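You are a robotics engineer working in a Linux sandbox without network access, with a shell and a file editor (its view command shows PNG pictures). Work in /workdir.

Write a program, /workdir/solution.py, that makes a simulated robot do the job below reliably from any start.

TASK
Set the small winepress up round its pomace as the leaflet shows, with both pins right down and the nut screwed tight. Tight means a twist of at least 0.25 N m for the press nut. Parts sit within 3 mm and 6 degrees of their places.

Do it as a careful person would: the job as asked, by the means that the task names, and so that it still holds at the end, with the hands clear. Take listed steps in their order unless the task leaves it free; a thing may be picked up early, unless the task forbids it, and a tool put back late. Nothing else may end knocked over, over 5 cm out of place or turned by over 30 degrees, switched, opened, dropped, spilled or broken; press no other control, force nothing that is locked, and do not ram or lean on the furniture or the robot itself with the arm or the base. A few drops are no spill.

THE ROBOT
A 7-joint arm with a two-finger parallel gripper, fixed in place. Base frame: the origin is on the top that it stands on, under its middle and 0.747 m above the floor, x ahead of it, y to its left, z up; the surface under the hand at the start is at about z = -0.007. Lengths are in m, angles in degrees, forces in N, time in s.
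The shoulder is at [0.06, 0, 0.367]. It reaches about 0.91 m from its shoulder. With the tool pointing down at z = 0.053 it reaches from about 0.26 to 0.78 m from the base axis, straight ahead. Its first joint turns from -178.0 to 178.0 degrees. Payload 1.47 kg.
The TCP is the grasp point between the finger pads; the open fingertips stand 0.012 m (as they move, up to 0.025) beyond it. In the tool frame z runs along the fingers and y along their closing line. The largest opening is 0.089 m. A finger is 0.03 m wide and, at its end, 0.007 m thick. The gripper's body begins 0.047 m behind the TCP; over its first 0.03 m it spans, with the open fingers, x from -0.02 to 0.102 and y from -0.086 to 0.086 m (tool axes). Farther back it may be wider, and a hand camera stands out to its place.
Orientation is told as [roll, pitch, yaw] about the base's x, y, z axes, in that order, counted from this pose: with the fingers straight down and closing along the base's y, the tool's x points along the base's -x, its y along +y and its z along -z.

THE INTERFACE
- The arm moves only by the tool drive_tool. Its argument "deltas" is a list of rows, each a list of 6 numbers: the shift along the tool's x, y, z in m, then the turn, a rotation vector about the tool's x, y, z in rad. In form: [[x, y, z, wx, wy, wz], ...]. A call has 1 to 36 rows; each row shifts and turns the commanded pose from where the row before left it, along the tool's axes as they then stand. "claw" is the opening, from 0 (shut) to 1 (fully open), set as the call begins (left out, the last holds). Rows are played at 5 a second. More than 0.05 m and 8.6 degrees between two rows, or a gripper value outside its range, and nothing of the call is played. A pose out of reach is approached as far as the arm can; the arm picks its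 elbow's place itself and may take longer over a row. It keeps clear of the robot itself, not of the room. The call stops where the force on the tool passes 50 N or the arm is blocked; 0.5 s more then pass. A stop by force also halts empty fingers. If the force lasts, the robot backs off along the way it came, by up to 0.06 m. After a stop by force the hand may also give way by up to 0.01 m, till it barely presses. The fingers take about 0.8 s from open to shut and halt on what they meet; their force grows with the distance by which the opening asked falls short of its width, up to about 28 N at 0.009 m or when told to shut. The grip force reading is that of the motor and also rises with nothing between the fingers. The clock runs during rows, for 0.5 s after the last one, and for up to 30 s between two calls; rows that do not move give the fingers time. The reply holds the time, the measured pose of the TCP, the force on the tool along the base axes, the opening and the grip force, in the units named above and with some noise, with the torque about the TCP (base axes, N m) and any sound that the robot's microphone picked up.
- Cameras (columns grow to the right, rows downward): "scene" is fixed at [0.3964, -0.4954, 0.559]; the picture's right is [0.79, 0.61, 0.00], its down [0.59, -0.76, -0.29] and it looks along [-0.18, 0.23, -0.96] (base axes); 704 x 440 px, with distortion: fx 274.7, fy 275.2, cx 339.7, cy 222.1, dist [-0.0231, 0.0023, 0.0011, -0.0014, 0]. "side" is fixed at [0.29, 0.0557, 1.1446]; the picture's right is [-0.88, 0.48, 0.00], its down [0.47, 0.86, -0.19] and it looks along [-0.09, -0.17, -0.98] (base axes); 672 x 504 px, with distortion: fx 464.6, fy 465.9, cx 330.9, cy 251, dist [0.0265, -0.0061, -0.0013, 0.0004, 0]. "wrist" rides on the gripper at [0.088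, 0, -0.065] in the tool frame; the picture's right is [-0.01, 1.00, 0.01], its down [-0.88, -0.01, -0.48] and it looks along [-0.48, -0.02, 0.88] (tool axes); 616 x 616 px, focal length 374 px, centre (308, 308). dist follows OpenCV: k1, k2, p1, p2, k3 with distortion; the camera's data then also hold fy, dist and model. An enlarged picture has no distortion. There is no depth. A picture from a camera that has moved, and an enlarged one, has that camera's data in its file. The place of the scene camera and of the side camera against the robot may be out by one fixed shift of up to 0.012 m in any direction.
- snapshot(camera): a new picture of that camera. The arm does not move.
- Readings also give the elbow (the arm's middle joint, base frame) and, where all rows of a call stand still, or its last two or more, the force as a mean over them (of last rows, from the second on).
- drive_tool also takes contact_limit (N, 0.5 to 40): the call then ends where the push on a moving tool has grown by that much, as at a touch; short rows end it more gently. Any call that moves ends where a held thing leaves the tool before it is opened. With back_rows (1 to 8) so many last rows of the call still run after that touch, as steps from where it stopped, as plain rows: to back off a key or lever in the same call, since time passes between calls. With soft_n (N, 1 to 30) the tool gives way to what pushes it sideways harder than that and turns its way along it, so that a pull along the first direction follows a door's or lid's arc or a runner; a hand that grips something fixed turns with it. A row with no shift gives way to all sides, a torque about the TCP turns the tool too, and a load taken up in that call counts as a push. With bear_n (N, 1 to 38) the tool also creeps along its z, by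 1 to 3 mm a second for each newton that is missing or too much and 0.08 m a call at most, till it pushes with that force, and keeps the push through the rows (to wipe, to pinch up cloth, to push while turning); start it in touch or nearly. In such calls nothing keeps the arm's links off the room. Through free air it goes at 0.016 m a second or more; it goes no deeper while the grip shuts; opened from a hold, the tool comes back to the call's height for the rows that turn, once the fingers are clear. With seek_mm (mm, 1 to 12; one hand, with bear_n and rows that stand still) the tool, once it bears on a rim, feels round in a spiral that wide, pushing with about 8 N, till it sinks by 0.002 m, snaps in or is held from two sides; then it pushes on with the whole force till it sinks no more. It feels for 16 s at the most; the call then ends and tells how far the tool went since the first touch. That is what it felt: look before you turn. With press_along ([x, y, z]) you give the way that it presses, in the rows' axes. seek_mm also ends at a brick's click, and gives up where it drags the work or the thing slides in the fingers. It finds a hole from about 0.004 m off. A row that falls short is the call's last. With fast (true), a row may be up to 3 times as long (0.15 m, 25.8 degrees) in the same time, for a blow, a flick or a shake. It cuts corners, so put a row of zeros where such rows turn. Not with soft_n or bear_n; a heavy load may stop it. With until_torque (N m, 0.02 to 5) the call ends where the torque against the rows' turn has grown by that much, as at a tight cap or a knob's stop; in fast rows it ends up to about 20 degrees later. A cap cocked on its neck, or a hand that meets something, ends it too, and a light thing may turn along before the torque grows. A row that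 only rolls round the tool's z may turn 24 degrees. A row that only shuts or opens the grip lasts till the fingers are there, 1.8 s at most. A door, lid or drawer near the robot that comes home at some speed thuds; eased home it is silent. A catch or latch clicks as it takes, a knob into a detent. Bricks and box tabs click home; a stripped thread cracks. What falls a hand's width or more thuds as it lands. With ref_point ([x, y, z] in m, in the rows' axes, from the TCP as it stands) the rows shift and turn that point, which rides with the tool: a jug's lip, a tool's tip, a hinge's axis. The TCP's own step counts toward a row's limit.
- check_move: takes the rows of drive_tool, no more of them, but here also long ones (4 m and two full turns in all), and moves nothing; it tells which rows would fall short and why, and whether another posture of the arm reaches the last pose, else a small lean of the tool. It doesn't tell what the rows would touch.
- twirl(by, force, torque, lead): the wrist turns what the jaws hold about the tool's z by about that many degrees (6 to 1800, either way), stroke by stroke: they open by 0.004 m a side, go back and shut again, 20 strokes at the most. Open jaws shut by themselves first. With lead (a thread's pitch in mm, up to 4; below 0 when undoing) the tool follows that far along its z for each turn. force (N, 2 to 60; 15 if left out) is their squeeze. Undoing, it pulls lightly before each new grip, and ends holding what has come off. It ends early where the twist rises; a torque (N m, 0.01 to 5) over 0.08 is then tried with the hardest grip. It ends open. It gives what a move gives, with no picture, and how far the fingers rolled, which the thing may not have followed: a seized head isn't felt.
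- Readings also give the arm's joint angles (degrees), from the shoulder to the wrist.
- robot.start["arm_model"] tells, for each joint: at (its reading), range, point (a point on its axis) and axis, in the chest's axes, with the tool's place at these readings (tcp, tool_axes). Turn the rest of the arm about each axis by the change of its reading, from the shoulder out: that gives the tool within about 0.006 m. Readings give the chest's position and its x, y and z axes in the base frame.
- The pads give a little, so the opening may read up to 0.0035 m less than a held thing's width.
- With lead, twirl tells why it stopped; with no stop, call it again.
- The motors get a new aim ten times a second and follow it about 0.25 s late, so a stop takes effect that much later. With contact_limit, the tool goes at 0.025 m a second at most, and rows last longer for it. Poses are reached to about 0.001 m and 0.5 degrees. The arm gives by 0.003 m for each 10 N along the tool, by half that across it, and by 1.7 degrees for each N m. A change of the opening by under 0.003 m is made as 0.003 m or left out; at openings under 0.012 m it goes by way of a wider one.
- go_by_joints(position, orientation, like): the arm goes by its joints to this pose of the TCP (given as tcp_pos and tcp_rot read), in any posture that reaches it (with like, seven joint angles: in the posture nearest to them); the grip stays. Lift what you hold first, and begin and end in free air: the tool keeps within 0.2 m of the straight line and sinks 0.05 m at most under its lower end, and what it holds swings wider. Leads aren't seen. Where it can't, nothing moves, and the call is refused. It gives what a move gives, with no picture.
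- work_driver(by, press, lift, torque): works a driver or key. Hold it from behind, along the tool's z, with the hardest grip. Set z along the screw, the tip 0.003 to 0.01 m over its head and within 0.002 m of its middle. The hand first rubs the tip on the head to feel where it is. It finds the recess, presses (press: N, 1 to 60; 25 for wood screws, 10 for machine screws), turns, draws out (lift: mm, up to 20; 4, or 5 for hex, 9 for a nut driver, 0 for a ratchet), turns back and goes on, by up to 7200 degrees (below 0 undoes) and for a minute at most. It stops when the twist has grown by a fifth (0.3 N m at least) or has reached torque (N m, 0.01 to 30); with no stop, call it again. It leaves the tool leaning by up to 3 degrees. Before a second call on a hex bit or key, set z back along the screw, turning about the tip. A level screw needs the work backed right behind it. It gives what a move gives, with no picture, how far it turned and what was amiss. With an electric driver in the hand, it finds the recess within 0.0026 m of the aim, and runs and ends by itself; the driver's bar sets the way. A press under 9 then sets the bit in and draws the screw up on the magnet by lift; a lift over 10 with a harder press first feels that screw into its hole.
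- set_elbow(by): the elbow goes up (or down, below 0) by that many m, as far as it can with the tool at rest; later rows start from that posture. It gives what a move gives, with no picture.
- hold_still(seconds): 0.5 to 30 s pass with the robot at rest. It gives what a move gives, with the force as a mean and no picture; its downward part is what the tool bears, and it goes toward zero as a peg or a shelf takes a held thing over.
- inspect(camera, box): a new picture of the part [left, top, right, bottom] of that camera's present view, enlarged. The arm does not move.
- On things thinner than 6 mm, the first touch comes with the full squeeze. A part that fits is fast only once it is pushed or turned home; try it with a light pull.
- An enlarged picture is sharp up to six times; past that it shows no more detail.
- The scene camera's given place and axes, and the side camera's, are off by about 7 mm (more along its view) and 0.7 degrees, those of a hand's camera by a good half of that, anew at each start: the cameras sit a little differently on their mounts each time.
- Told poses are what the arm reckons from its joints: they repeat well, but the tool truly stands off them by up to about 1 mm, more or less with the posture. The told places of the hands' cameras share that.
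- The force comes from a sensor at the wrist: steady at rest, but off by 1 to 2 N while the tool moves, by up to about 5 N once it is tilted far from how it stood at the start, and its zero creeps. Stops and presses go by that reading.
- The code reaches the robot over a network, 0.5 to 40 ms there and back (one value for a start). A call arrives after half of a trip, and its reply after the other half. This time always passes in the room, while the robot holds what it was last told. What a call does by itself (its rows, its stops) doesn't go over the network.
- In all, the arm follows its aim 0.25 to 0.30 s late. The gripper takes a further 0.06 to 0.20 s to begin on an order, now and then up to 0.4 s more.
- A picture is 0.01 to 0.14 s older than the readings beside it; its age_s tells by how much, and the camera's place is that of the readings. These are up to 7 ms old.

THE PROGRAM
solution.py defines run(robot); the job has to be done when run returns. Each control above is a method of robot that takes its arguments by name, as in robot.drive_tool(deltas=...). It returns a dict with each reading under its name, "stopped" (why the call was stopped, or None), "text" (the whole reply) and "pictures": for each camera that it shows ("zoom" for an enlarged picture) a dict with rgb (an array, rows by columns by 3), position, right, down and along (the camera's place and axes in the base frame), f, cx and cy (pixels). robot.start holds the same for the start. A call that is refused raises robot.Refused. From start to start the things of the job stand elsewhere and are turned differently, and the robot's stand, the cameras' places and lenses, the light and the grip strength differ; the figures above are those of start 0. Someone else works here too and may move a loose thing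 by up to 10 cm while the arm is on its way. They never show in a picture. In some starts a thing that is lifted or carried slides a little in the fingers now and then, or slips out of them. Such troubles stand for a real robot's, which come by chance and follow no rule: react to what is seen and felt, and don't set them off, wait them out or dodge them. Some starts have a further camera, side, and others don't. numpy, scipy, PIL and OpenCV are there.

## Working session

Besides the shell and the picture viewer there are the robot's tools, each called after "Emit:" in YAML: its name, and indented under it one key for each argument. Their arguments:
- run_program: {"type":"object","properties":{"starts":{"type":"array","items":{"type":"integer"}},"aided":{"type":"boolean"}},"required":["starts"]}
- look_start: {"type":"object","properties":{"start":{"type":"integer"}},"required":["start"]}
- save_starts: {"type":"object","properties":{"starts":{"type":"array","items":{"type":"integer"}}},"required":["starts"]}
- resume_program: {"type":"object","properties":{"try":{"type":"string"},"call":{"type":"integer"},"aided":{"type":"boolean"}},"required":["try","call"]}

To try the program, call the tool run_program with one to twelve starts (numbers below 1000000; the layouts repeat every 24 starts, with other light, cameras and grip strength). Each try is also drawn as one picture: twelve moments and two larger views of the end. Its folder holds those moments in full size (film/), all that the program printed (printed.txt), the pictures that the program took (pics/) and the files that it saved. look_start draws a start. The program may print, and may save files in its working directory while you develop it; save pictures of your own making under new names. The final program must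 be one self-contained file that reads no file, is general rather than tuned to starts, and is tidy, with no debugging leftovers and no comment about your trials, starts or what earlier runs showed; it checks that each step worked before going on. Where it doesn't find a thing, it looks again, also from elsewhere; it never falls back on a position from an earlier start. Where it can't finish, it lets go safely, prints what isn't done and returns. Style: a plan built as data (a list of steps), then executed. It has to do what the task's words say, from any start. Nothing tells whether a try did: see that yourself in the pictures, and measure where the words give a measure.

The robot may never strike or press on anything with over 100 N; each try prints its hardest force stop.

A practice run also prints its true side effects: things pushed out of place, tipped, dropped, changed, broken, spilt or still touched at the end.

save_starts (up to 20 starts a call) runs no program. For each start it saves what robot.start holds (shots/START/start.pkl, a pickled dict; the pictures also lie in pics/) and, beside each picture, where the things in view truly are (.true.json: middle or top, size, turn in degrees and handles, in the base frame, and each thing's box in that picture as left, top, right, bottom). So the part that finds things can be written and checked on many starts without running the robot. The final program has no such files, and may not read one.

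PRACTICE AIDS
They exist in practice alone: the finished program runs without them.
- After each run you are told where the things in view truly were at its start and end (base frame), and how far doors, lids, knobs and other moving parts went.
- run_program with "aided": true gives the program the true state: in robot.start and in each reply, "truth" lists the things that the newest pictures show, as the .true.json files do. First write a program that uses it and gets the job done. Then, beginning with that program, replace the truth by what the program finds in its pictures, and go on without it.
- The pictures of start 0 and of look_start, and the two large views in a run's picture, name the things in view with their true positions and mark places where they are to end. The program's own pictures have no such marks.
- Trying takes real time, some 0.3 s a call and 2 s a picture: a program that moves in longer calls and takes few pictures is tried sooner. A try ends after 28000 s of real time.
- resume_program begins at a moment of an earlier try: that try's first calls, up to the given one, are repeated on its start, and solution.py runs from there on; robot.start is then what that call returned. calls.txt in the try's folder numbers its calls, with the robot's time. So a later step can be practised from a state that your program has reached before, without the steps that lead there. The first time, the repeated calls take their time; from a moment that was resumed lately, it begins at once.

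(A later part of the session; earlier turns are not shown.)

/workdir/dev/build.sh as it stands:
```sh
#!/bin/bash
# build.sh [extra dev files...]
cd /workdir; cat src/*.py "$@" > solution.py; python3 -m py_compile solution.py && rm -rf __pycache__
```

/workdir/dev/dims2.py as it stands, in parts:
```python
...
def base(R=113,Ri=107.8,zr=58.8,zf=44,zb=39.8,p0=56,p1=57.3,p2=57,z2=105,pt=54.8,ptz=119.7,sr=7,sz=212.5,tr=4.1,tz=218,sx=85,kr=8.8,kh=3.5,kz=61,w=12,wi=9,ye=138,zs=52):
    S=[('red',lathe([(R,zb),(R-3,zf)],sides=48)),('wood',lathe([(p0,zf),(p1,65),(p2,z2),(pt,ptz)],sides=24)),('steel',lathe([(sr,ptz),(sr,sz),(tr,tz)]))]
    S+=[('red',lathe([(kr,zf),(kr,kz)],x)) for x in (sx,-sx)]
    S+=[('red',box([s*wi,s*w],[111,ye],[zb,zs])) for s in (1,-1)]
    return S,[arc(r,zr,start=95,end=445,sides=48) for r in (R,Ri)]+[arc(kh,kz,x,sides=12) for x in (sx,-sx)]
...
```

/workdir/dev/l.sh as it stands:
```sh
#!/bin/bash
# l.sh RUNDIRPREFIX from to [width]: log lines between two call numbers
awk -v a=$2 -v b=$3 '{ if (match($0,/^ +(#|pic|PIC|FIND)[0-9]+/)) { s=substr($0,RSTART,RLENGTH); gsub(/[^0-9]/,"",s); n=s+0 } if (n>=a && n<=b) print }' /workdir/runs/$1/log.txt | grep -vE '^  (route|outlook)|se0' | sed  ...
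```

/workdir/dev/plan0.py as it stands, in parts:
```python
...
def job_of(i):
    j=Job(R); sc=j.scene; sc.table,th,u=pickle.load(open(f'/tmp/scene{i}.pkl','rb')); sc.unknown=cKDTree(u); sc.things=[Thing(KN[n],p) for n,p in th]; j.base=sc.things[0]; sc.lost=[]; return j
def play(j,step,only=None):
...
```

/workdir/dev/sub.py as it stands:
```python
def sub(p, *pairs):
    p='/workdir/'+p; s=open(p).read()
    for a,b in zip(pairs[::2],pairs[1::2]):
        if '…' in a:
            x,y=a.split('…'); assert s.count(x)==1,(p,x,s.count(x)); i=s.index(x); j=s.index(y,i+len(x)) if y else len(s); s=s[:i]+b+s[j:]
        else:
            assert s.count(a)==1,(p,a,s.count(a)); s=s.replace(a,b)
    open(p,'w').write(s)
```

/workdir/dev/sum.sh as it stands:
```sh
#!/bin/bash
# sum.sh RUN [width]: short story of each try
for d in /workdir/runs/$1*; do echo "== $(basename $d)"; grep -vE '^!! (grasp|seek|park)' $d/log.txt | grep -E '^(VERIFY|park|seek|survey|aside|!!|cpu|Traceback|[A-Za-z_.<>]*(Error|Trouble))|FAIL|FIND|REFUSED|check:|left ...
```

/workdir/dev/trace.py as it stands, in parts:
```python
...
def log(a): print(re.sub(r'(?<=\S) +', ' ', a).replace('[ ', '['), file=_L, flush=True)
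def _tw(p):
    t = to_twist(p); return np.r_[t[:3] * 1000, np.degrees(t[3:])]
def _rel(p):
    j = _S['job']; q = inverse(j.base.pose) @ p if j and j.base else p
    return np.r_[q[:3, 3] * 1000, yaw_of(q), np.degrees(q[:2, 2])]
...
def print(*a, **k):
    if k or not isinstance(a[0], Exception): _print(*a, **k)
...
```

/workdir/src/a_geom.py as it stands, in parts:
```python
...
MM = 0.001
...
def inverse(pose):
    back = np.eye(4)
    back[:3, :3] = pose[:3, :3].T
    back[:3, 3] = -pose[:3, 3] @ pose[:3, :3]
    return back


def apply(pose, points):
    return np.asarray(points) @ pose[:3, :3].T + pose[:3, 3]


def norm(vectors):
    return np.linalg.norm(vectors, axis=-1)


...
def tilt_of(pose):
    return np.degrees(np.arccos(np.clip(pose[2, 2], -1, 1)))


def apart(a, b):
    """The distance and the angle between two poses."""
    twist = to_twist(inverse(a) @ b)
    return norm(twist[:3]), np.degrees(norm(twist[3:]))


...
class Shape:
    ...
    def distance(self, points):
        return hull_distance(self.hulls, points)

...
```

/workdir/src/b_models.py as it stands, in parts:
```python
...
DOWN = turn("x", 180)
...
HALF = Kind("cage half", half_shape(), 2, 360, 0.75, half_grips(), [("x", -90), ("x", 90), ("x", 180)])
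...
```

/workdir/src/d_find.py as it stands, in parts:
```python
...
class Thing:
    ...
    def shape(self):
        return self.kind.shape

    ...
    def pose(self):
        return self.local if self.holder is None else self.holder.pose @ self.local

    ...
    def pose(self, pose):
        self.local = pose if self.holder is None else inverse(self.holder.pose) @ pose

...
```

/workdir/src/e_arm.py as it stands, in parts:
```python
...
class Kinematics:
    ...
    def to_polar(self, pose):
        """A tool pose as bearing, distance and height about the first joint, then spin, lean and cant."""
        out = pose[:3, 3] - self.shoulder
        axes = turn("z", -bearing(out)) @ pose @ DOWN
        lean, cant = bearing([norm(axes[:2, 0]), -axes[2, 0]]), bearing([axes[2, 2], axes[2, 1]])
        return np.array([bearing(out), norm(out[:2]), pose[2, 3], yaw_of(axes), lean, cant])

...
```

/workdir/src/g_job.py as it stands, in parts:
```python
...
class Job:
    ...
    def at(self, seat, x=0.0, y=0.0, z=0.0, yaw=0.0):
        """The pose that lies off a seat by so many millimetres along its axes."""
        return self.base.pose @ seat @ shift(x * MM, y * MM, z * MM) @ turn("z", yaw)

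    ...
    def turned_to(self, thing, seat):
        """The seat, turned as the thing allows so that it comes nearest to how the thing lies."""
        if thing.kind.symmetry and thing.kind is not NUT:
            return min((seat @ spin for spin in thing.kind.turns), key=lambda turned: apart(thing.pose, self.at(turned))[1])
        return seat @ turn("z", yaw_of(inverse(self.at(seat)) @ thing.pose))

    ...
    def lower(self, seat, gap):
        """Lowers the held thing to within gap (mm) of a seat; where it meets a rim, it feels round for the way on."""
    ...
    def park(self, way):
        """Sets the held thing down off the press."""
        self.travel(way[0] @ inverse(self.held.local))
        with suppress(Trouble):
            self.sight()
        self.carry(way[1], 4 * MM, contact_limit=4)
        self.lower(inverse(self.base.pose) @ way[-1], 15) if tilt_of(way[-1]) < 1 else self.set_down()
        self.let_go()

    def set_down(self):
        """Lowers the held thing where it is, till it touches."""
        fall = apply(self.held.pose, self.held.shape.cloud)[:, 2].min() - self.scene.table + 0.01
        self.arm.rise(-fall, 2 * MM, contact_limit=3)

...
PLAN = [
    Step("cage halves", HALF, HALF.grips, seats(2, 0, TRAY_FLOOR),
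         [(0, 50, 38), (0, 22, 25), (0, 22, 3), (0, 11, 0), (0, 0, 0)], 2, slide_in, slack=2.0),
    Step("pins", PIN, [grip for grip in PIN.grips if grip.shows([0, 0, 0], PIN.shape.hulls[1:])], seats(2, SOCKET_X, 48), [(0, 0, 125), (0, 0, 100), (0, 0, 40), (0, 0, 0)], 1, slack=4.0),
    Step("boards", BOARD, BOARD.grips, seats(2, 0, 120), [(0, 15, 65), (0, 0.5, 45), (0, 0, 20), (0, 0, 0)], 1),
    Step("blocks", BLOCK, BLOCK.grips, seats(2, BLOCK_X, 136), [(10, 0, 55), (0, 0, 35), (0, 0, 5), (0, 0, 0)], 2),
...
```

```bash
cd /workdir && for d in runs/022*; do python3 - $d <<'E'
import sys,re
J=[list(map(int,m.group(1).split(','))) for l in open(sys.argv[1]+'/log.txt') if l.startswith('  #') for m in [re.search(r'g-?\d+ \[((?:-?\d+,){6}-?\d+)\]',l)] if m]
print(sys.argv[1][-2:],'J3',min(j[2] for j in J),max(j[2] for j in J),'J2',min(j[1] for j in J),'J7',min(j[6] for j in J),max(j[6] for j in J),'go',sum(' go0' in l for l in open(sys.argv[1]+'/log.txt')))
E
done; grep -h -B1 REFUSED runs/022*/log.txt | grep -v REFUSED | grep -v '^--' | cut -c1-150;  cat runs/022*/log.txt | grep -E '^  #' | sed -E 's/.* g-?[0-9]+ (\[[^]]*\])? ?//; s/[0-9.]+/N/g' | cut -c1-170 | sort | uniq -c | sort -rn | head -12
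```

```text
 #96 153.2 go0 H[364.6 150.9 97.8 -81.8 0.4 3.6] F[-0.5,0.7,-2.1] Mz-0.16 o11.7 g28 [-24,23,-21,119,121,24,52] 
 #475 697.9 go0 H[-203.8 180.1 19.6 -32.7 0.2 -0.2] F[1.0,0.3,-1.2] Mz0.06 o78.1 g28 [-16,42,53,150,41,-18,-96] 
 #548 802.0 dr3 H[-274.4 203.8 20.5 -102.8 -0.0 -0.0] F[0.7,0.2,-0.9] Mz-0.01 o78.1 g27 
 #550 806.0 dr14 H[-48.5 50.1 191.8 -172.0 -0.2 0.0] F[0.3,-0.4,-0.6] Mz-0.01 o78.1 g28 [70,8,-13,143,142,-53,-33] 
 #552 807.0 dr2 H[-38.1 1.2 192.2 -179.8 -0.1 0.2] F[0.3,-0.5,-0.3] Mz-0.02 o78.1 g28 
 #524 830.8 dr10 H[-2.0 -48.6 206.6 179.8 0.3 -0.2] F[-0.1,0.0,-1.8] Mz0.03 o12.0 g21 [-26,-67,-60,156,-6,102,-112] 
 #444 691.8 go0 H[-83.7 138.7 124.5 149.7 0.7 -0.3] F[0.2,-0.3,-0.8] Mz-0.01 o78.1 g28 [-108,20,105,156,-25,30,-54] 
 #448 695.4 go0 H[-37.5 0.3 191.0 179.9 -0.0 0.1] F[0.8,-0.4,-1.0] Mz0.0 o78.1 g28 [-142,70,125,166,-46,77,-79] 
      8   #N go_by_joints REFUSED it found no way there; nothing movedTraceback (most recent call last):
  File "<stdin>", line 3, in <module>
ValueError: min() iterable argument is empty
Traceback (most recent call last):
  File "<stdin>", line 3, in <module>
ValueError: min() iterable argument is empty
Traceback (most recent call last):
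  File "<stdin>", line 3, in <module>
ValueError: min() iterable argument is empty
Traceback (most recent call last):
  File "<stdin>", line 3, in <module>
ValueError: min() iterable argument is empty
Traceback (most recent call last):
  File "<stdin>", line 3, in <module>
ValueError: min() iterable argument is empty
Traceback (most recent call last):
  File "<stdin>", line 3, in <module>
ValueError: min() iterable argument is empty
Traceback (most recent call last):
  File "<stdin>", line 3, in <module>
ValueError: min() iterable argument is empty
Traceback (most recent call last):
  File "<stdin>", line 3, in <module>
ValueError: min() iterable argument is empty
```

```bash
cd /workdir && cat > dev/j.py <<'E'
import sys,re,glob
for d in sorted(glob.glob('/workdir/runs/'+sys.argv[1]+'*')):
    J=[list(map(int,m.group(1).split(','))) for l in open(d+'/log.txt') if l.startswith(' #') for m in [re.search(r'g-?\d+ \[((?:-?\d+,){6}-?\d+)\]',l)] if m]
    print(d.split('start')[1],'J3',min(j[2] for j in J),max(j[2] for j in J),'J2',min(j[1] for j in J),'J6',min(j[5] for j in J),'J7',min(j[6] for j in J),max(j[6] for j in J),'go',sum(' go0' in l for l in open(d+'/log.txt')),end=' | ')
E
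python3 dev/j.py 022; echo; cat runs/022*/log.txt | grep -E '^ #' | sed -E 's/.* g-?[0-9]+ (\[[^]]*\])? ?//; s/[0-9.]+/N/g' | cut -c1-170 | sort | uniq -c | sort -rn | head -12; grep -E '^ (#(42[2-9]|4[3-5][0-9]) |choose)|^  choose' runs/022_start39/log.txt | sed -E 's/ F\[.* g[0-9]+ / /' | awk '/#42[2-9]/{f=1} f' | head -34| cut -c1-130; grep -n choose runs/022_start39/log.txt | tail -6
```

```text
28 J3 -53 52 J2 -64 J6 13 J7 -144 132 go 68 | 29 J3 -96 60 J2 -91 J6 -10 J7 -171 150 go 58 | 31 J3 -57 105 J2 -99 J6 -53 J7 -144 147 go 84 | 32 J3 -58 48 J2 -79 J6 -2 J7 -145 145 go 74 | 33 J3 -88 61 J2 -60 J6 5 J7 -135 138 go 39 | 36 J3 -128 40 J2 -32 J6 4 J7 -137 148 go 54 | 37 J3 -102 46 J2 -95 J6 -9 J7 -163 152 go 103 | 39 J3 -68 126 J2 -96 J6 -19 J7 -155 150 go 92 | 
   3539 
    125 stopped in row N: touch
      7 stopped in row N: the torque grew by the amount asked
      5 stopped in row N: the held thing left the tool
      1 out of reach,approached as far as the arm can: row N (row N: the arm is stretched; short by N m and N degrees)
 #422 662.4 dr3 {claw: 1.0} T[117.4 -54.9 288.0 112.6 15.6 -37.6] 
 #423 663.9 dr4 {claw: 1.0} T[87.2 69.4 284.7 113.0 14.3 -33.3] 
 #424 665.2 dr3 {claw: 1.0} T[18.1 139.9 285.2 113.6 13.0 -29.8] 
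 #425 666.4 go0 T[18.2 140.1 285.5 113.6 13.0 -29.8] [-27,-26,5,157,52,42,-97] 
 #426 667.5 go0 T[18.5 140.1 285.6 113.6 13.0 -29.8] [-12,-26,-9,158,44,37,-91] 
 #427 669.2 dr5 {claw: 1.0} T[-133.3 207.9 290.7 114.1 10.5 -24.0] 
 #428 670.4 go0 T[-133.0 206.7 290.6 114.1 10.5 -24.0] [18,-23,-7,156,23,23,-45] 
 #429 672.5 dr6 {claw: 1.0} T[-327.9 237.2 286.4 114.7 8.2 -18.1] 
 #430 673.7 go0 T[-327.6 237.2 286.1 114.7 8.2 -18.1] [36,-6,2,140,0,26,0] 
 #432 676.1 dr4 {claw: 1.0} T[-366.7 152.3 252.7 114.9 -0.5 -35.1] 
 #433 677.3 go0 T[-366.2 152.1 253.0 114.8 -0.3 -35.3] [43,-12,8,153,-70,22,81] 
 #435 679.5 dr7 {claw: 0.99} T[-353.5 283.0 102.3 92.1 0.5 -7.8] 
 #437 680.5 dr2 T[-352.5 285.8 83.2 92.2 0.5 -7.9] 
 #438 683.1 dr10 {cl4} T[-353.1 292.0 43.6 92.2 0.5 -7.9] 
 #439 684.8 dr1 {claw: 0.0} T[-352.8 292.2 44.0 92.2 0.4 -7.8] 
 #440 686.2 dr4 {cl12} H[-353.1 293.4 20.0 92.3 -0.1 -0.2] 
 #442 688.6 dr7 H[-205.9 209.3 19.9 117.4 0.4 -1.2] 
 #443 690.9 dr8 H[-83.7 138.0 125.1 149.7 0.5 -0.2] 
 #444 691.8 go0 H[-83.7 138.7 124.5 149.7 0.7 -0.3] [-108,20,105,156,-25,30,-54] 
 #446 693.8 dr7 H[-37.1 0.5 191.4 -179.8 -0.4 -0.2] 
 #447 694.6 go0 H[-37.4 0.3 190.9 179.9 -0.0 0.1] [-144,67,126,166,-44,75,-81] 
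 #448 695.4 go0 H[-37.5 0.3 191.0 179.9 -0.0 0.1] [-142,70,125,166,-46,77,-79] 
 #450 696.2 dr1 {cl3} H[-38.3 -0.5 190.8 179.9 -0.0 0.1] 
 #452 698.0 dr4 {cl6} H[-38.6 0.7 191.3 -179.7 0.1 -0.1] 
 #453 699.7 dr6 {cl3} H[-28.2 -0.0 171.4 -179.7 0.1 -0.1] 
 #455 701.5 dr4 {cl6} H[-27.8 0.7 170.6 -179.7 -0.1 -0.2] 
 #456 703.7 dr8 {cl3} H[-27.9 0.6 141.0 -179.7 -0.1 -0.2] 
 #458 705.4 dr4 {cl6} H[-28.1 0.6 140.9 179.9 -0.2 -0.2] 
 #459 706.8 dr4 {cl6} H[-28.1 -0.6 141.8 179.8 -0.2 -0.2] 
  choose cost 15.8 g6 w31 pick[-59 310 32 -32 15 0] put[-19 242 202 3 15 0] cpu 0.5
  choose cost 15.8 g5 w31 pick[90 333 28 -11 15 0] put[-19 241 236 3 15 0] cpu 0.3
511:  choose cost 32.9 g426 w15 pick[30 228 55 -32 10 0] put[-24 208 175 38 10 0] cpu 1.8
568:  choose cost 15.6 g2 w78 pick[38 539 31 -23 -15 0] put[-25 254 168 129 -15 0] cpu 0.2
569:  choose cost 15.6 g2 w78 pick[63 463 31 -71 -15 0] put[-25 254 168 129 -15 0] cpu 0.2
649:  choose cost 30.7 g12 w78 pick[38 540 35 -22 -8 0] put[-14 223 172 117 -8 0] cpu 0.7
723:  choose cost 15.8 g6 w31 pick[-59 310 32 -32 15 0] put[-19 242 202 3 15 0] cpu 0.5
803:  choose cost 15.8 g5 w31 pick[90 333 28 -11 15 0] put[-19 241 236 3 15 0] cpu 0.3
```

```bash
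cd /workdir && export OMP_NUM_THREADS=1 && python3 - <<'E'
exec(open('dev/sub.py').read())
sub('src/g_job.py', '''        """How far (mm) any point of a thing is off its place in a seat, sideways and in height."""…    def seat_near''', '''        """How far (mm) a thing is off its place in a seat, sideways and in height; a degree counts as 0.6 mm sideways."""
        place, points = self.at(self.turned_to(thing, seat)), np.vstack([np.zeros(3), thing.shape.middle, thing.shape.cloud])
        misses = (apply(thing.pose, points) - apply(place, points)) / MM
        return (max(*norm(misses[:2, :2]), 0.6 * apart(thing.pose, place)[1]),
                max(misses[:, 2].max(), -misses[:, 2].min() / 2))

''', "[(0, 50, 38), (0, 22, 25), (0, 22, 3), (0, 11, 0), (0, 0, 0)], 2,", "[(0, 50, 68), (0, 22, 62), (0, 22, 3), (0, 11, 0), (0, 0, 0)], 2,",
'''        self.lower(inverse(self.base.pose) @ way[-1], 15) if tilt_of(way[-1]) < 1 else self.set_down()
''', '''        if tilt_of(way[-1]) < 1:
            self.lower(inverse(self.base.pose) @ way[-1], 15)
        else:
            self.set_down()
''')
E
cat > /tmp/w.py <<'E'
exec(open('/workdir/dev/plan0.py').read().split("if __name__")[0])
for i in range(24):
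    j=job_of(i); s=PLAN[0]
    print(i,[round(1000*min(j.scene.stand.distance(apply(j.at(seat,0,22,30),HALF.shape.cloud)).min() for seat in s.seats))],end=' ')
    if j.kinematics.to_polar(j.base.pose@DOWN)[1]<.27: print(play(j,s),end=' ')
    print(end='| ')
E
python3 /tmp/w.py; dev/l.sh 022_start31 104 123 130
```

```text
0 [81] | 1 [140] | 2 [95] | 3 [76] 2/-26 5/35 | 4 [77] 4/26 8/-35 | 5 [84] | 6 [207] | 7 [40] 3/-35 5/35 | 8 [42] 3/-26 3/26 | 9 [131] | 10 [203] | 11 [118] | 12 [145] | 13 [7] 3/-26 5/35 | 14 [140] | 15 [49] 3/26 5/35 | 16 [46] | 17 [145] | 18 [117] | 19 [74] | 20 [126] | 21 [108] | 22 [222] | 23 [21] | #104 166.9 dr6 {cl3} H[0.7 -22.0 48.0 -180.0 -0.1 -0.2] F[0.2,0.4,-2.3] Mz0.03 o13.3 g28 
pic105x1 cage half (held) 0.83 d=[-0.3 0.1 -0.4 -0.1 0.1 0] at[0.8 -22.1 48.4 -179.9 -0.2 -0.1] err[-0.8 -0.3 -1.2] yaw-0.9 tilt 0
pic105x1 press base 0.87 d=[-0.3 -0.4 0 0 0 0] at[0 0 0 0 0 0] err[-0.7 -0.6 18.6] yaw-0.0 tilt 0.1/0
#106 168.8 dr4 {cl6} H[-0.4 -22.0 48.2 -179.9 -0.2 -0.1] F[0.3,0.2,-2.4] Mz0.02 o13.3 g28 
#107 170.1 dr29 {cl3} H[-0.6 -22.2 45.5 -179.9 -0.2 -0.1] F[0.3,0.3,-2.2] Mz0.02 o13.3 g28 row 4: touch
#108 172.2 dr8 {cl6} H[0.5 0.5 45.2 -179.9 0 -0.1] F[-0.3,0.1,0.8] Mz-0.01 o13.3 g29 
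pic109x1 cage half (held) 0.85 d=[-0.1 0.3 0.5 0 -0.1 0] at[0.2 0 44.8 -179.9 0 -0.1] err[-1.8 -0.6 -1.6] yaw-0.9 tilt 0.1/0
pic109x1 press base 0.83 d=[-0.2 0.2 0 0 0 0] at[0 0 0 0 0 0] err[-0.5 -0.3 18.6] yaw-0.0 tilt 0.1/0
#110 174.1 dr4 {cl6} H[-1.2 -0.6 45.0 -179.9 0.3 -0.1] F[0.2,0.3,-2.5] Mz0.02 o13.3 g28 
#111 175.4 dr4 {cl6} H[-0.2 0.4 45.1 -179.9 0.3 -0.1] F[0.1,0.3,-2.5] Mz0.02 o13.3 g28 
#112 176.8 dr4 {cl6} H[0.7 0.2 45.5 -179.9 0.3 -0.1] F[0.2,0.3,-2.5] Mz0.02 o13.3 g28 
let_go ['press base'] (next call 113)
#113 177.9 dr1 {claw: 0.25} T[29.3 -57.4 160.9 20.0 31.0 12.1] F[0.2,0.2,-0.3] Mz0.03 o22.3 g0 
#114 179.7 dr6 T[61.4 -44.9 210.0 20.0 31.0 12.1] F[0.2,0.2,-0.4] Mz0.02 o22.3 g0 
#115 182.6 dr9 {claw: 1.0} T[47.9 33.8 269.6 -23.7 5.4 8.0] F[0.2,0,-0.3] Mz-0.01 o88.9 g0 [-20,-30,14,154,9,65,79] 
#116 184.2 dr5 {claw: 1.0} T[11.3 49.1 301.9 -51.9 0.2 24.1] F[0.1,0.1,-0.2] Mz-0.01 o88.9 g0 
#117 185.2 go0 T[10.2 49.1 302.1 -51.9 0.1 24.1] F[0,0.2,0.1] Mz0.01 o88.9 g0 [-9,-18,17,139,-1,82,129] 
#118 186.3 go0 T[9.9 49.1 302.8 -52.0 0.2 24.1] F[0.1,0,0] Mz-0.01 o88.9 g0 [8,-18,2,139,-5,83,133] 
#120 187.9 dr4 {claw: 1.0} T[-57.9 36.8 290.9 -22.1 -18.2 23.2] F[-0.4,-0.2,-0.2] Mz0.01 o88.9 g0 
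#121 189.3 dr4 {claw: 1.0} T[-114.2 8.5 279.9 8.0 -33.8 10.1] F[0.2,-0.4,0.5] Mz-0.03 o88.9 g0 
#122 190.5 go0 T[-113.8 8.8 280.5 7.8 -33.3 10.2] F[0,-0.4,0.2] Mz0.01 o88.9 g0 [54,-23,4,151,-20,83,130] 
pic123x2 press base 0.90 d=[0 0.2 0.4 0 0 -0.1] at[0 0 0 0 0 0] err[-0.4 -0.4 19.0] yaw-0.1 tilt 0.1/0
pic123x2 cage half 0.75 d=[-0.3 -0.7 0.2 -0.2 0.2 0.7] at[1.1 0.9 45.7 -179.2 0.1 -0.2] err[-1.4 -1.2 -0.5] yaw-0.3 tilt 0.3/0
pic123x2 cage half 0.74 d=[0.3 -0.4 0.3 -0.2 -0.1 0.3] at[0.4 1.0 45.3 0.2 -0.2 -0.1] err[0.9 -0.8 -0.6] yaw0.1 tilt 0.3/0
PIC123x2 board 0.65 d=[-0.7 -0.2 0.1 0 0 0.4] at[-115.3 104.9 -0.1 70.0 0 0.1] err[-0.3 -1.5 -0.5] yaw-0.1 tilt 0/0
VERIFY cage half 2.3/0.9 NO n1@123
advance ['cage halves'] (next call 124)
slide cost 5.5 g75 w12 pick[-12 172 152 -35 35 0] put[-12 171 151 -36 35 0] cpu 0.2
```

```bash
cd /workdir && sed -i 's/slide_in, slack=2.0/slide_in, slack=1.8/' src/g_job.py && dev/build.sh dev/trace.py
```

```text
(no output)
```

Emit:
run_program:
  starts: [37,40,41,42,43,44,45,46]
  aided: true

```text
start 37: the program ran to its end; ended at 1021 s after 593 calls; force stops 0; side effects: none; picture: runs/023_start37/film.png
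truly, at the start (base frame, m): press base middle [0.254, -0.118, 0.104], turned -95.0 degrees; cage half middle [0.416, 0.147, 0.05], turned -92.0 degrees; cage half middle [0.388, -0.374, 0.05], turned 87.0 degrees; locking pin middle [0.253, -0.53, 0.06], turned -69.0 degrees; locking pin middle [0.299, -0.51, 0.06], turned -73.0 degrees; half-moon board middle [-0.009, -0.501, 0.018], turned -82.0 degrees; press block middle [0.194, 0.225, 0.012], turned -172.0 degrees; half-moon board middle [0.446, 0.371, 0.018], turned 79.0 degrees; press block middle [0.217, 0.33, 0.012], turned 178.0 degrees; pressure plate middle [0.165, -0.287, 0.009], turned -77.0 degrees; press nut middle [0.221, 0.106, 0.01], turned -23.0 degrees; leaflet middle [0.632, -0.177, 0.128], turned -83.0 degrees
truly, at the end (base frame, m): press base middle [0.255, -0.118, 0.104], turned -95.0 degrees; cage half middle [0.211, -0.114, 0.095], turned -95.0 degrees; cage half middle [0.274, -0.119, 0.095], turned 85.0 degrees; locking pin middle [0.234, -0.201, 0.102], turned 53.0 degrees; locking pin middle [0.249, -0.033, 0.102], turned -41.0 degrees; half-moon board middle [0.213, -0.115, 0.138], turned -95.0 degrees; press block middle [0.245, -0.09, 0.148], turned 85.0 degrees; half-moon board middle [0.272, -0.121, 0.138], turned 85.0 degrees; press block middle [0.24, -0.147, 0.148], turned 86.0 degrees; pressure plate middle [0.242, -0.117, 0.179], turned -81.0 degrees; press nut middle [0.242, -0.117, 0.208], turned -89.0 degrees

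start 40: the program ran to its end; ended at 936 s after 543 calls; force stops 0; side effects: none; picture: runs/023_start40/film.png
truly, at the start (base frame, m): press base middle [0.275, -0.234, 0.104], turned -107.0 degrees; cage half middle [0.393, 0.006, 0.05], turned -18.0 degrees; cage half middle [0.394, -0.409, 0.05], turned 21.0 degrees; locking pin middle [0.33, -0.658, 0.059], turned -80.0 degrees; locking pin middle [0.38, -0.656, 0.059], turned -87.0 degrees; half-moon board middle [0.223, -0.019, 0.017], turned -68.0 degrees; press block middle [0.457, 0.152, 0.012], turned 58.0 degrees; half-moon board middle [0.297, 0.138, 0.017], turned 30.0 degrees; press block middle [0.165, 0.251, 0.012], turned 81.0 degrees; pressure plate middle [0.21, -0.428, 0.009], turned 150.0 degrees; press nut middle [0.195, -0.617, 0.01], turned 163.0 degrees
truly, at the end (base frame, m): press base middle [0.275, -0.234, 0.104], turned -107.0 degrees; cage half middle [0.232, -0.222, 0.095], turned -106.0 degrees; cage half middle [0.293, -0.24, 0.095], turned 74.0 degrees; locking pin middle [0.239, -0.312, 0.102], turned -13.0 degrees; locking pin middle [0.286, -0.15, 0.102], turned -92.0 degrees; half-moon board middle [0.235, -0.223, 0.137], turned -107.0 degrees; press block middle [0.255, -0.258, 0.148], turned -107.0 degrees; half-moon board middle [0.29, -0.241, 0.137], turned 73.0 degrees; press block middle [0.271, -0.205, 0.148], turned 74.0 degrees; pressure plate middle [0.263, -0.231, 0.179], turned 99.0 degrees; press nut middle [0.263, -0.231, 0.208], turned -129.0 degrees

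start 41: the program ran to its end; ended at 835 s after 487 calls; force stops 0; side effects: none; picture: runs/023_start41/film.png
truly, at the start (base frame, m): press base middle [0.39, -0.27, 0.103], turned -76.0 degrees; cage half middle [0.392, 0.019, 0.049], turned -106.0 degrees; cage half middle [0.502, -0.499, 0.049], turned 90.0 degrees; locking pin middle [0.401, -0.7, 0.058], turned -84.0 degrees; locking pin middle [0.451, -0.701, 0.058], turned -90.0 degrees; half-moon board middle [0.182, -0.082, 0.016], turned -89.0 degrees; press block middle [0.286, -0.019, 0.011], turned 22.0 degrees; half-moon board middle [0.5, 0.249, 0.016], turned 11.0 degrees; press block middle [0.299, 0.085, 0.011], turned 8.0 degrees; pressure plate middle [0.203, -0.465, 0.008], turned 30.0 degrees; press nut middle [0.277, -0.61, 0.009], turned 28.0 degrees; leaflet middle [0.687, -0.224, 0.126], turned -71.0 degrees
truly, at the end (base frame, m): press base middle [0.39, -0.27, 0.103], turned -76.0 degrees; cage half middle [0.347, -0.281, 0.094], turned -76.0 degrees; cage half middle [0.409, -0.266, 0.094], turned 104.0 degrees; locking pin middle [0.398, -0.355, 0.101], turned 124.0 degrees; locking pin middle [0.357, -0.192, 0.101], turned -117.0 degrees; half-moon board middle [0.351, -0.28, 0.136], turned -76.0 degrees; press block middle [0.372, -0.247, 0.147], turned 104.0 degrees; half-moon board middle [0.406, -0.266, 0.136], turned 104.0 degrees; press block middle [0.385, -0.3, 0.147], turned -76.0 degrees; pressure plate middle [0.377, -0.274, 0.178], turned -42.0 degrees; press nut middle [0.378, -0.273, 0.207], turned -98.0 degrees

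start 42: the program ran to its end; ended at 1021 s after 599 calls; force stops 0; side effects: none; picture: runs/023_start42/film.png
truly, at the start (base frame, m): press base middle [0.36, -0.048, 0.108], turned -121.0 degrees; cage half middle [0.431, 0.194, 0.054], turned -59.0 degrees; cage half middle [0.334, -0.306, 0.054], turned 178.0 degrees; locking pin middle [0.167, -0.485, 0.064], turned -105.0 degrees; locking pin middle [0.217, -0.478, 0.064], turned -107.0 degrees; half-moon board middle [0.18, 0.105, 0.022], turned -88.0 degrees; press block middle [0.435, 0.386, 0.016], turned -124.0 degrees; half-moon board middle [0.032, -0.254, 0.022], turned -4.0 degrees; press block middle [0.471, 0.473, 0.016], turned 81.0 degrees; pressure plate middle [0.056, -0.492, 0.013], turned 92.0 degrees; press nut middle [0.171, 0.267, 0.014], turned 125.0 degrees; apple juice bottle middle [0.679, 0.357, 0.154], turned -115.0 degrees
truly, at the end (base frame, m): press base middle [0.36, -0.048, 0.108], turned -121.0 degrees; cage half middle [0.376, -0.057, 0.099], turned 59.0 degrees; cage half middle [0.323, -0.024, 0.099], turned -121.0 degrees; locking pin middle [0.394, 0.032, 0.106], turned -55.0 degrees; locking pin middle [0.306, -0.114, 0.106], turned 153.0 degrees; half-moon board middle [0.325, -0.026, 0.142], turned -122.0 degrees; press block middle [0.364, -0.018, 0.152], turned 58.0 degrees; half-moon board middle [0.375, -0.056, 0.142], turned 59.0 degrees; press block middle [0.335, -0.065, 0.152], turned -122.0 degrees; pressure plate middle [0.35, -0.04, 0.183], turned 96.0 degrees; press nut middle [0.349, -0.041, 0.212], turned -22.0 degrees; leaflet middle [0.615, -0.141, 0.132], turned -94.0 degrees

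start 43: the program ran to its end; ended at 1042 s after 645 calls; force stops 0; side effects: none; picture: runs/023_start43/film.png
truly, at the start (base frame, m): press base middle [0.316, -0.231, 0.102], turned -90.0 degrees; cage half middle [0.383, 0.072, 0.048], turned -96.0 degrees; cage half middle [0.358, -0.437, 0.048], turned 177.0 degrees; locking pin middle [0.499, -0.655, 0.057], turned -72.0 degrees; locking pin middle [0.547, -0.639, 0.057], turned -72.0 degrees; half-moon board middle [0.225, -0.014, 0.015], turned -93.0 degrees; press block middle [0.305, 0.019, 0.01], turned 3.0 degrees; half-moon board middle [0.285, -0.598, 0.015], turned 114.0 degrees; press block middle [0.344, 0.255, 0.01], turned 170.0 degrees; pressure plate middle [0.185, -0.442, 0.007], turned 137.0 degrees; press nut middle [0.237, 0.137, 0.008], turned 100.0 degrees
truly, at the end (base frame, m): press base middle [0.316, -0.231, 0.102], turned -90.0 degrees; cage half middle [0.273, -0.232, 0.093], turned -90.0 degrees; cage half middle [0.336, -0.232, 0.093], turned 89.0 degrees; locking pin middle [0.304, -0.316, 0.1], turned 98.0 degrees; locking pin middle [0.305, -0.146, 0.1], turned -123.0 degrees; half-moon board middle [0.275, -0.231, 0.135], turned -90.0 degrees; press block middle [0.304, -0.26, 0.146], turned -90.0 degrees; half-moon board middle [0.335, -0.231, 0.135], turned 90.0 degrees; press block middle [0.306, -0.203, 0.146], turned 89.0 degrees; pressure plate middle [0.304, -0.231, 0.177], turned 77.0 degrees; press nut middle [0.304, -0.231, 0.206], turned -114.0 degrees

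start 44: the program ran to its end; ended at 876 s after 525 calls; force stops 0; side effects: none; picture: runs/023_start44/film.png
truly, at the start (base frame, m): press base middle [0.363, 0.029, 0.106], turned -135.0 degrees; cage half middle [0.626, 0.086, 0.052], turned -97.0 degrees; cage half middle [0.404, -0.243, 0.052], turned 49.0 degrees; locking pin middle [0.186, -0.228, 0.061], turned -111.0 degrees; locking pin middle [0.234, -0.248, 0.061], turned -147.0 degrees; half-moon board middle [0.518, 0.208, 0.019], turned -52.0 degrees; press block middle [0.556, 0.352, 0.014], turned -50.0 degrees; half-moon board middle [0.623, 0.458, 0.019], turned 96.0 degrees; press block middle [0.699, 0.307, 0.014], turned 105.0 degrees; pressure plate middle [0.203, -0.088, 0.011], turned 78.0 degrees; press nut middle [0.089, -0.21, 0.012], turned 143.0 degrees; leaflet middle [0.686, -0.208, 0.13], turned -133.0 degrees
truly, at the end (base frame, m): press base middle [0.363, 0.028, 0.106], turned -135.0 degrees; cage half middle [0.332, 0.059, 0.097], turned -135.0 degrees; cage half middle [0.376, 0.015, 0.097], turned 45.0 degrees; locking pin middle [0.294, -0.023, 0.104], turned -75.0 degrees; locking pin middle [0.414, 0.097, 0.104], turned 25.0 degrees; half-moon board middle [0.375, 0.017, 0.139], turned 45.0 degrees; press block middle [0.375, 0.058, 0.15], turned -135.0 degrees; half-moon board middle [0.332, 0.059, 0.139], turned -135.0 degrees; press block middle [0.334, 0.017, 0.15], turned -134.0 degrees; pressure plate middle [0.354, 0.036, 0.181], turned 63.0 degrees; press nut middle [0.354, 0.037, 0.21], turned -158.0 degrees

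start 45: the program ran to its end; ended at 998 s after 573 calls; force stops 0; side effects: none; picture: runs/023_start45/film.png
truly, at the start (base frame, m): press base middle [0.355, 0.073, 0.099], turned -98.0 degrees; cage half middle [0.455, 0.298, 0.045], turned -67.0 degrees; cage half middle [0.402, -0.221, 0.045], turned 98.0 degrees; locking pin middle [0.292, -0.43, 0.055], turned -37.0 degrees; locking pin middle [0.333, -0.402, 0.055], turned -36.0 degrees; half-moon board middle [0.322, 0.255, 0.013], turned 169.0 degrees; press block middle [0.358, 0.395, 0.007], turned -96.0 degrees; half-moon board middle [0.217, -0.194, 0.013], turned -97.0 degrees; press block middle [0.388, 0.485, 0.007], turned 51.0 degrees; pressure plate middle [0.063, -0.216, 0.004], turned 9.0 degrees; press nut middle [0.202, 0.333, 0.005], turned 40.0 degrees; leaflet middle [0.659, -0.068, 0.123], turned -113.0 degrees
truly, at the end (base frame, m): press base middle [0.355, 0.073, 0.099], turned -98.0 degrees; cage half middle [0.373, 0.071, 0.09], turned 82.0 degrees; cage half middle [0.311, 0.08, 0.09], turned -98.0 degrees; locking pin middle [0.355, 0.159, 0.097], turned -165.0 degrees; locking pin middle [0.33, -0.008, 0.097], turned 37.0 degrees; half-moon board middle [0.372, 0.072, 0.133], turned 82.0 degrees; press block middle [0.348, 0.103, 0.143], turned -99.0 degrees; half-moon board middle [0.313, 0.079, 0.133], turned -98.0 degrees; press block middle [0.338, 0.048, 0.143], turned 81.0 degrees; pressure plate middle [0.343, 0.076, 0.174], turned 91.0 degrees; press nut middle [0.343, 0.075, 0.203], turned -60.0 degrees

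start 46: the program ran to its end; ended at 1092 s after 678 calls; force stops 0; side effects: none; picture: runs/023_start46/film.png
truly, at the start (base frame, m): press base middle [0.462, -0.004, 0.102], turned -153.0 degrees; cage half middle [0.646, 0.214, 0.048], turned -138.0 degrees; cage half middle [0.363, -0.199, 0.048], turned 138.0 degrees; locking pin middle [0.198, -0.314, 0.057], turned -77.0 degrees; locking pin middle [0.249, -0.327, 0.057], turned -125.0 degrees; half-moon board middle [0.494, 0.277, 0.015], turned -132.0 degrees; press block middle [0.501, 0.396, 0.01], turned 175.0 degrees; half-moon board middle [0.154, -0.167, 0.015], turned 115.0 degrees; press block middle [0.688, 0.091, 0.01], turned -62.0 degrees; pressure plate middle [0.305, 0.212, 0.007], turned -53.0 degrees; press nut middle [0.754, 0.464, 0.008], turned 148.0 degrees
truly, at the end (base frame, m): press base middle [0.462, -0.004, 0.102], turned -153.0 degrees; cage half middle [0.471, -0.021, 0.093], turned 28.0 degrees; cage half middle [0.442, 0.034, 0.093], turned -153.0 degrees; locking pin middle [0.531, 0.046, 0.1], turned 159.0 degrees; locking pin middle [0.38, -0.033, 0.1], turned 27.0 degrees; half-moon board middle [0.444, 0.033, 0.135], turned -153.0 degrees; press block middle [0.433, -0.008, 0.146], turned -153.0 degrees; half-moon board middle [0.47, -0.019, 0.135], turned 28.0 degrees; press block middle [0.482, 0.019, 0.146], turned -153.0 degrees; pressure plate middle [0.457, 0.006, 0.177], turned -55.0 degrees; press nut middle [0.456, 0.007, 0.206], turned 6.0 degrees
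```

```bash
cd /workdir && sed -i 's/| cut -c1-${2:-90} | uniq/| grep -vE "^V .* [0-9.\/]+ n[0-9]@|^survey@1$" | cut -c1-${2:-90} | uniq/' dev/sum.sh && dev/sum.sh 023 70 22
```

```text
== 023_start37
#244 out of reach,approached as far as the arm can: row 5 (row 5: join; !! arm did not get there; park@273; PIC292x1 board FAIL 0.05; !! board is not where it was; PIC306x2 board FAIL 0.02; FIND311 board True 0.88 err[-0.3 -0.2 -0.3] yaw-0.2 tilt 0.0/0 cpu 0; V nut 0.6/0.7 n10@593; cpu 93; 
== 023_start40
park@234; PIC343x1 block (held) FAIL 0.86; #346 the held thing left the tool; !! fingers do not hold the block; FIND361 block True 0.82 err[0.4 -0.1 -0.9] yaw-0.1 tilt 0.0/0 cpu 9; V nut 0.5/0.6 n10@543; cpu 99; 
== 023_start41
park@230; V nut 0.4/0.0 n10@487; cpu 73; 
== 023_start42
#93 the held thing left the tool; !! fingers do not hold the cage half; FIND105 cage half True 0.75 err[0.1 1.0 -0.4] yaw0.3 tilt 0.1/0 cpu ; PIC178x2 pin FAIL 0.14; FIND188 pin True 0.61 err[-0.4 -2.7 -0.6] yaw-65.2 tilt 4.3/1 cpu 5; V pin 5.0/1.1 NO n2@188; park@303; #363 the held thing left the tool; !! fingers do not hold the block; seek ['block']@372; FIND382 block True 0.88 err[0.5 -0.5 -0.9] yaw0.0 tilt 0.0/0 cpu 1; V nut 0.5/0.4 n10@599; cpu 110; 
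== 023_start43
V half 1.8/0.8 NO n0@75; V half 2.7/0.3 NO n0@98; V half 2.8/0.8 NO n0@121; park@369; PIC479x1 block (held) FAIL 0.77; PIC482x1 block (held) FAIL 0.86; V nut 0.5/0.3 n10@645; cpu 104; 
== 023_start44
  PIC81x1 cage half FAIL 0.03; !! cage half is not where it was; PIC95x2 cage half FAIL 0.07; FIND105 cage half True 0.81 err[0.8 -0.1 0.4] yaw0.6 tilt 0.1/0 cpu ; V nut 0.5/0.3 n10@525; cpu 73; 
== 023_start45
#174 the held thing left the tool; !! fingers do not hold the pin; seek ['pin']@184; FIND195 pin True 0.77 err[0.7 -0.3 -1.5] yaw74.6 tilt 3.4/3 cpu 0; PIC324x1 block (held) FAIL 0.84; PIC326x1 block (held) FAIL 0.85; #354 the held thing left the tool; !! fingers do not hold the block; FIND366 block True 0.88 err[-0.9 0.5 -1.3] yaw-0.3 tilt 0.0/0 cpu 6; #380 the held thing left the tool; !! fingers do not hold the block; FIND395 block True 0.87 err[-0.2 -0.1 -1.1] yaw0.3 tilt 0.0/0 cpu 11; PIC413x1 block (held) FAIL 0.22; PIC416x1 block (held) FAIL 0.84; PIC483x1 nut (held) FAIL 0.57; V nut 0.5/0.6 n10@573; cpu 106; 
== 023_start46
#124 heard: thud | the held thing left the tool; !! fingers do not hold the pin; FIND134 pin True 0.83 err[0.8 0.6 0.7] yaw-89.7 tilt 87.0/87 cpu 0; aside ['pin', '']@135; aside ['pin', '']@169; !! fingers do not hold the pin; FIND194 pin True 0.83 err[0.0 -0.5 0.6] yaw-84.4 tilt 87.0/87 cpu 0; aside ['pin', '']@195; !! fingers do not hold the pin; FIND218 pin True 0.85 err[0.6 -0.7 1.6] yaw-78.9 tilt 87.0/87 cpu 0; PIC234x1 pin (held) FAIL 0.20; !! pin is not in the fingers as it was; #235 the held thing left the tool; FIND248 pin True 0.81 err[1.3 -0.9 0.9] yaw-78.9 tilt 87.0/87 cpu 0; aside ['pin', '']@249; !! fingers do not hold the pin; FIND271 pin True 0.83 err[0.8 -0.7 0.6] yaw79.1 tilt 87.0/87 cpu 1; park@285; PIC324x1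 press base FAIL 0.38; !! press base is not where it was; FIND345 pin True 0.76 err[0.7 0.0 0.0] yaw0.3 tilt 0.2/0 cpu 1; aside ['nut', '']@529; 
```

```bash
cd /workdir; dev/l.sh 023_start46 120 330 140 | grep -vE 'claw: 1.0|go0|^pic.*x2|^grasp|^recover|^let_go|cl6' | sed -E 's/ Mz[-0-9.]+//; s/ \[(-?[0-9]+,){6}-?[0-9]+\]//; s/ cpu.*//' | grep -vE 'dr[0-9]+ (\{claw: 0\.[1-9][0-9]*\} )?T' | head -75
```

```text
#120 190.6 dr11 {cl4} T[339.2 196.6 127.8 -44.5 5.3 -5.2] F[0.1,0.2,0.5] o26.0 g0 
#121 191.8 dr1 {claw: 0} T[339.2 196.7 127.8 -44.5 5.3 -5.4] F[0.1,-0.2,0.8] o15.5 g26 
#122 194.5 dr11 {cl12} H[334.4 201.8 60.3 -44.6 -0.3 0.1] F[-0.3,-0.1,0.2] o15.5 g26 
PIC123x1 pin (held) 0.85 d=[1.6 0 -1.2 0.3 0.1 -1.0] at[336.3 200.9 61.3 -43.6 -0.6 -0.1] err[-0.7 0.7 2.0] yaw-72.6 tilt 0.6/1
#124 197.8 dr10 H[183.7 154.0 60.8 38.1 0 -0.1] F[0.4,0.1,0.6] o0.0 g20 heard: thud | row 10: the held thing
!! advance: the fingers do not hold the pin
FIND134 pin close=True ok=True 0.83 at[181.6 153.1 3.3 -146.5 -47.8 -31.4] err[0.8 0.6 0.7] yaw-89.7 tilt 87.0/87
advance ['pins'] (next call 135)
choose cost 15.5 g2 w16 pick[-68 340 121 -130 9 -1] put[6 481 165 21 8 0]
choose None
choose None
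aside ['pin', ''] (next call 135)
choose None
choose None
choose None
choose None
slide cost -2.0 g31 w6 pick[-28 370 23 -92 6 0] put[-37 326 23 -83 6 0]
PIC140x2 pin 0.87 d=[-0.2 -2.7 0 -1.0 -0.2 0] at[374.4 168.0 5.3 -44.6 1.7 0.8] err[0.1 -0.5 0.9] yaw58.5 tilt 2.0/3
pic142x1 pin 0.87 d=[0.5 0.3 0 0 0 0] at[375.0 167.9 5.3 -44.6 1.7 0.8] err[-0.4 -0.6 0.9] yaw58.5 tilt 2.0/3
#144 222.9 dr10 {cl4} T[383.5 164.8 128.5 -44.9 7.6 -4.8] F[0.2,0,0.9] o26.0 g0 
#145 224.0 dr1 {claw: 0} T[383.5 164.7 128.5 -44.9 7.6 -4.8] F[0.2,0.2,1.1] o16.0 g25 
#146 226.8 dr11 {cl12} H[375.3 167.3 60.5 -44.5 1.7 0.8] F[0.1,0,0] o16.0 g26 
pic147x1 pin (held) 0.92 d=[0.2 0.2 -0.2 -0.5 -0.9 0.5] at[373.3 167.6 60.7 -44.9 2.7 0.5] err[-0.2 0.2 1.2] yaw58.1 tilt 2.8/3
#148 229.7 dr10 H[232.1 146.7 60.7 30.0 0.3 1.8] F[0,0,0.3] o16.0 g26 
#149 232.5 dr11 H[43.7 180.2 173.5 94.8 -0.9 0.1] F[0,0.2,0.1] o16.0 g26 
#150 234.8 dr9 H[-121.9 81.2 174.6 159.0 -0.4 -0.3] F[0.3,-0.4,-0.8] o15.5 g26 
#153 238.5 dr4 H[-84.9 -0.9 172.6 -179.7 0.2 -0.1] F[0,0.3,0] o15.5 g25 
#154 239.3 dr1 {cl3} H[-85.0 -0.5 172.5 -179.8 0.2 -0.1] F[0.1,0.1,-0.2] o15.5 g26 
pic155x1 pin (held) 0.91 d=[-0.1 0.1 0.2 0.1 -0.2 -0.4] at[-84.5 -0.7 172.3 -179.5 0 0.1] err[0.4 -0.3 0.4] yaw49.6 tilt 0.1/1
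pic155x1 press base 0.88 d=[0.1 0.4 0 0 0 0] at[0 0 0 0 0 0] err[0.2 -0.6 20.5] yaw0.0 tilt 0.1/0
#157 242.8 dr7 {cl3} H[-84.5 0 148.6 -179.5 0 0.1] F[0,0.1,-0.3] o15.5 g26 
pic158x1 pin (held) 0.90 d=[0 -0.1 0.2 0.2 0.6 -0.6] at[-85.7 -0.7 148.5 -178.9 0.7 0.4] err[1.1 0.2 0.5] yaw50.1 tilt 0.8/1
pic158x1 press base 0.87 d=[-0.1 -0.1 0 0 0 0] at[0 0 0 0 0 0] err[0.3 -0.5 20.5] yaw0.0 tilt 0.1/0
#161 253.6 dr36 {cl3} H[-84.8 -0.8 93.4 -179.4 0.1 0.2] F[0.1,0.2,-0.8] o15.5 g26 
#162 260.9 dr35 {cl3} H[-84.5 -0.9 47.4 -179.4 0.1 0.2] F[-0.3,0.3,0.7] o15.5 g26 row 34: touch
VERIFY pin 0.5/0.0 n3@168
advance ['pins'] (next call 169)
choose None
choose None
aside ['pin', ''] (next call 169)
choose None
choose None
choose None
choose None
slide cost -2.0 g31 w6 pick[-28 370 23 -92 6 0] put[-37 326 23 -83 6 0]
pic179x1 pin 0.83 d=[0 -0.7 -0.3 0 0 0] at[182.4 152.8 3.1 34.1 -47.7 -31.5] err[0.3 0.3 0.7] yaw-89.4 tilt 87.0/87
#181 289.2 dr10 {cl4} T[142.8 126.5 29.1 33.3 5.0 3.4] F[0.3,0.5,0.5] o16.0 g0 
#182 290.4 dr1 {claw: 0} T[142.4 127.3 30.1 33.3 5.0 3.4] F[0.8,0.5,2.6] o4.7 g24 
!! advance: the fingers do not hold the pin
FIND194 pin close=True ok=True 0.83 at[188.8 144.7 2.9 -136.6 -42.2 -38.7] err[0 -0.5 0.6] yaw-84.4 tilt 87.0/87
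advance ['pins'] (next call 195)
choose None
choose None
aside ['pin', ''] (next call 195)
choose None
choose None
choose None
choose None
slide cost -2.0 g31 w6 pick[-28 351 22 -83 6 0] put[-39 331 22 -71 6 0]
pic203x1 pin 0.87 d=[0 0 0.5 0.2 0 0] at[188.3 144.5 2.9 43.7 -42.0 -38.9] err[0.1 0 0.5] yaw-84.1 tilt 87.0/87
#205 319.4 dr10 {cl4} T[153.3 112.2 29.3 42.8 4.4 4.4] F[-0.2,-0.1,0.8] o16.5 g0 
#206 320.6 dr1 {claw: 0} T[153.3 112.2 29.3 42.8 4.4 4.4] F[0,0,0.7] o5.3 g25 
!! advance: the fingers do not hold the pin
FIND218 pin close=True ok=True 0.85 at[191.5 146.1 3.1 -136.2 -41.8 -39.1] err[0.6 -0.7 1.6] yaw-78.9 tilt 87.0/87
advance ['pins'] (next call 219)
choose None
choose cost 44.6 g27 w16 pick[-19 347 25 -91 18 0] put[-48 559 25 138 18 0]
pic229x1 pin 0.88 d=[0 0.1 -0.6 0 0 0] at[191.0 146.4 3.1 44.0 -41.7 -39.2] err[0.9 -0.7 1.6] yaw-78.7 tilt 87.0/87
#231 350.7 dr10 {cl4} T[113.4 73.9 31.3 43.1 12.4 11.9] F[0.1,0.3,0.9] o26.5 g0 
#232 351.9 dr1 {claw: 0} T[113.5 73.9 31.3 43.1 12.4 11.9] F[0.4,0.1,0.8] o15.5 g26 
#233 353.2 dr4 {cl12} H[190.7 146.6 23.2 -136.0 -41.7 -39.2] F[-0.1,-0.2,0.8] o15.5 g0 
PIC234x1 pin (held) FAIL 0.20 d=[0 0 0 0 0 0] at[190.7 146.6 23.2 -136.0 -41.7 -39.2] err[0.3 -1.7 20.7] yaw-77.7 tilt 87.0/87
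PIC234x1 pin (held) FAIL 0.20 d=[0 0 0 0 0 0] at[190.7 146.6 23.2 -136.0 -41.7 -39.2] err[0.3 -1.7 20.7] yaw-77.7 tilt 87.0/87
!! advance: the pin is not in the fingers as it was
#235 353.9 dr4 {cl12} H[190.5 147.2 24.4 -136.0 -41.7 -39.2] F[0.3,-0.1,0.7] o0.0 g19 row 1: the held thing left the tool
```

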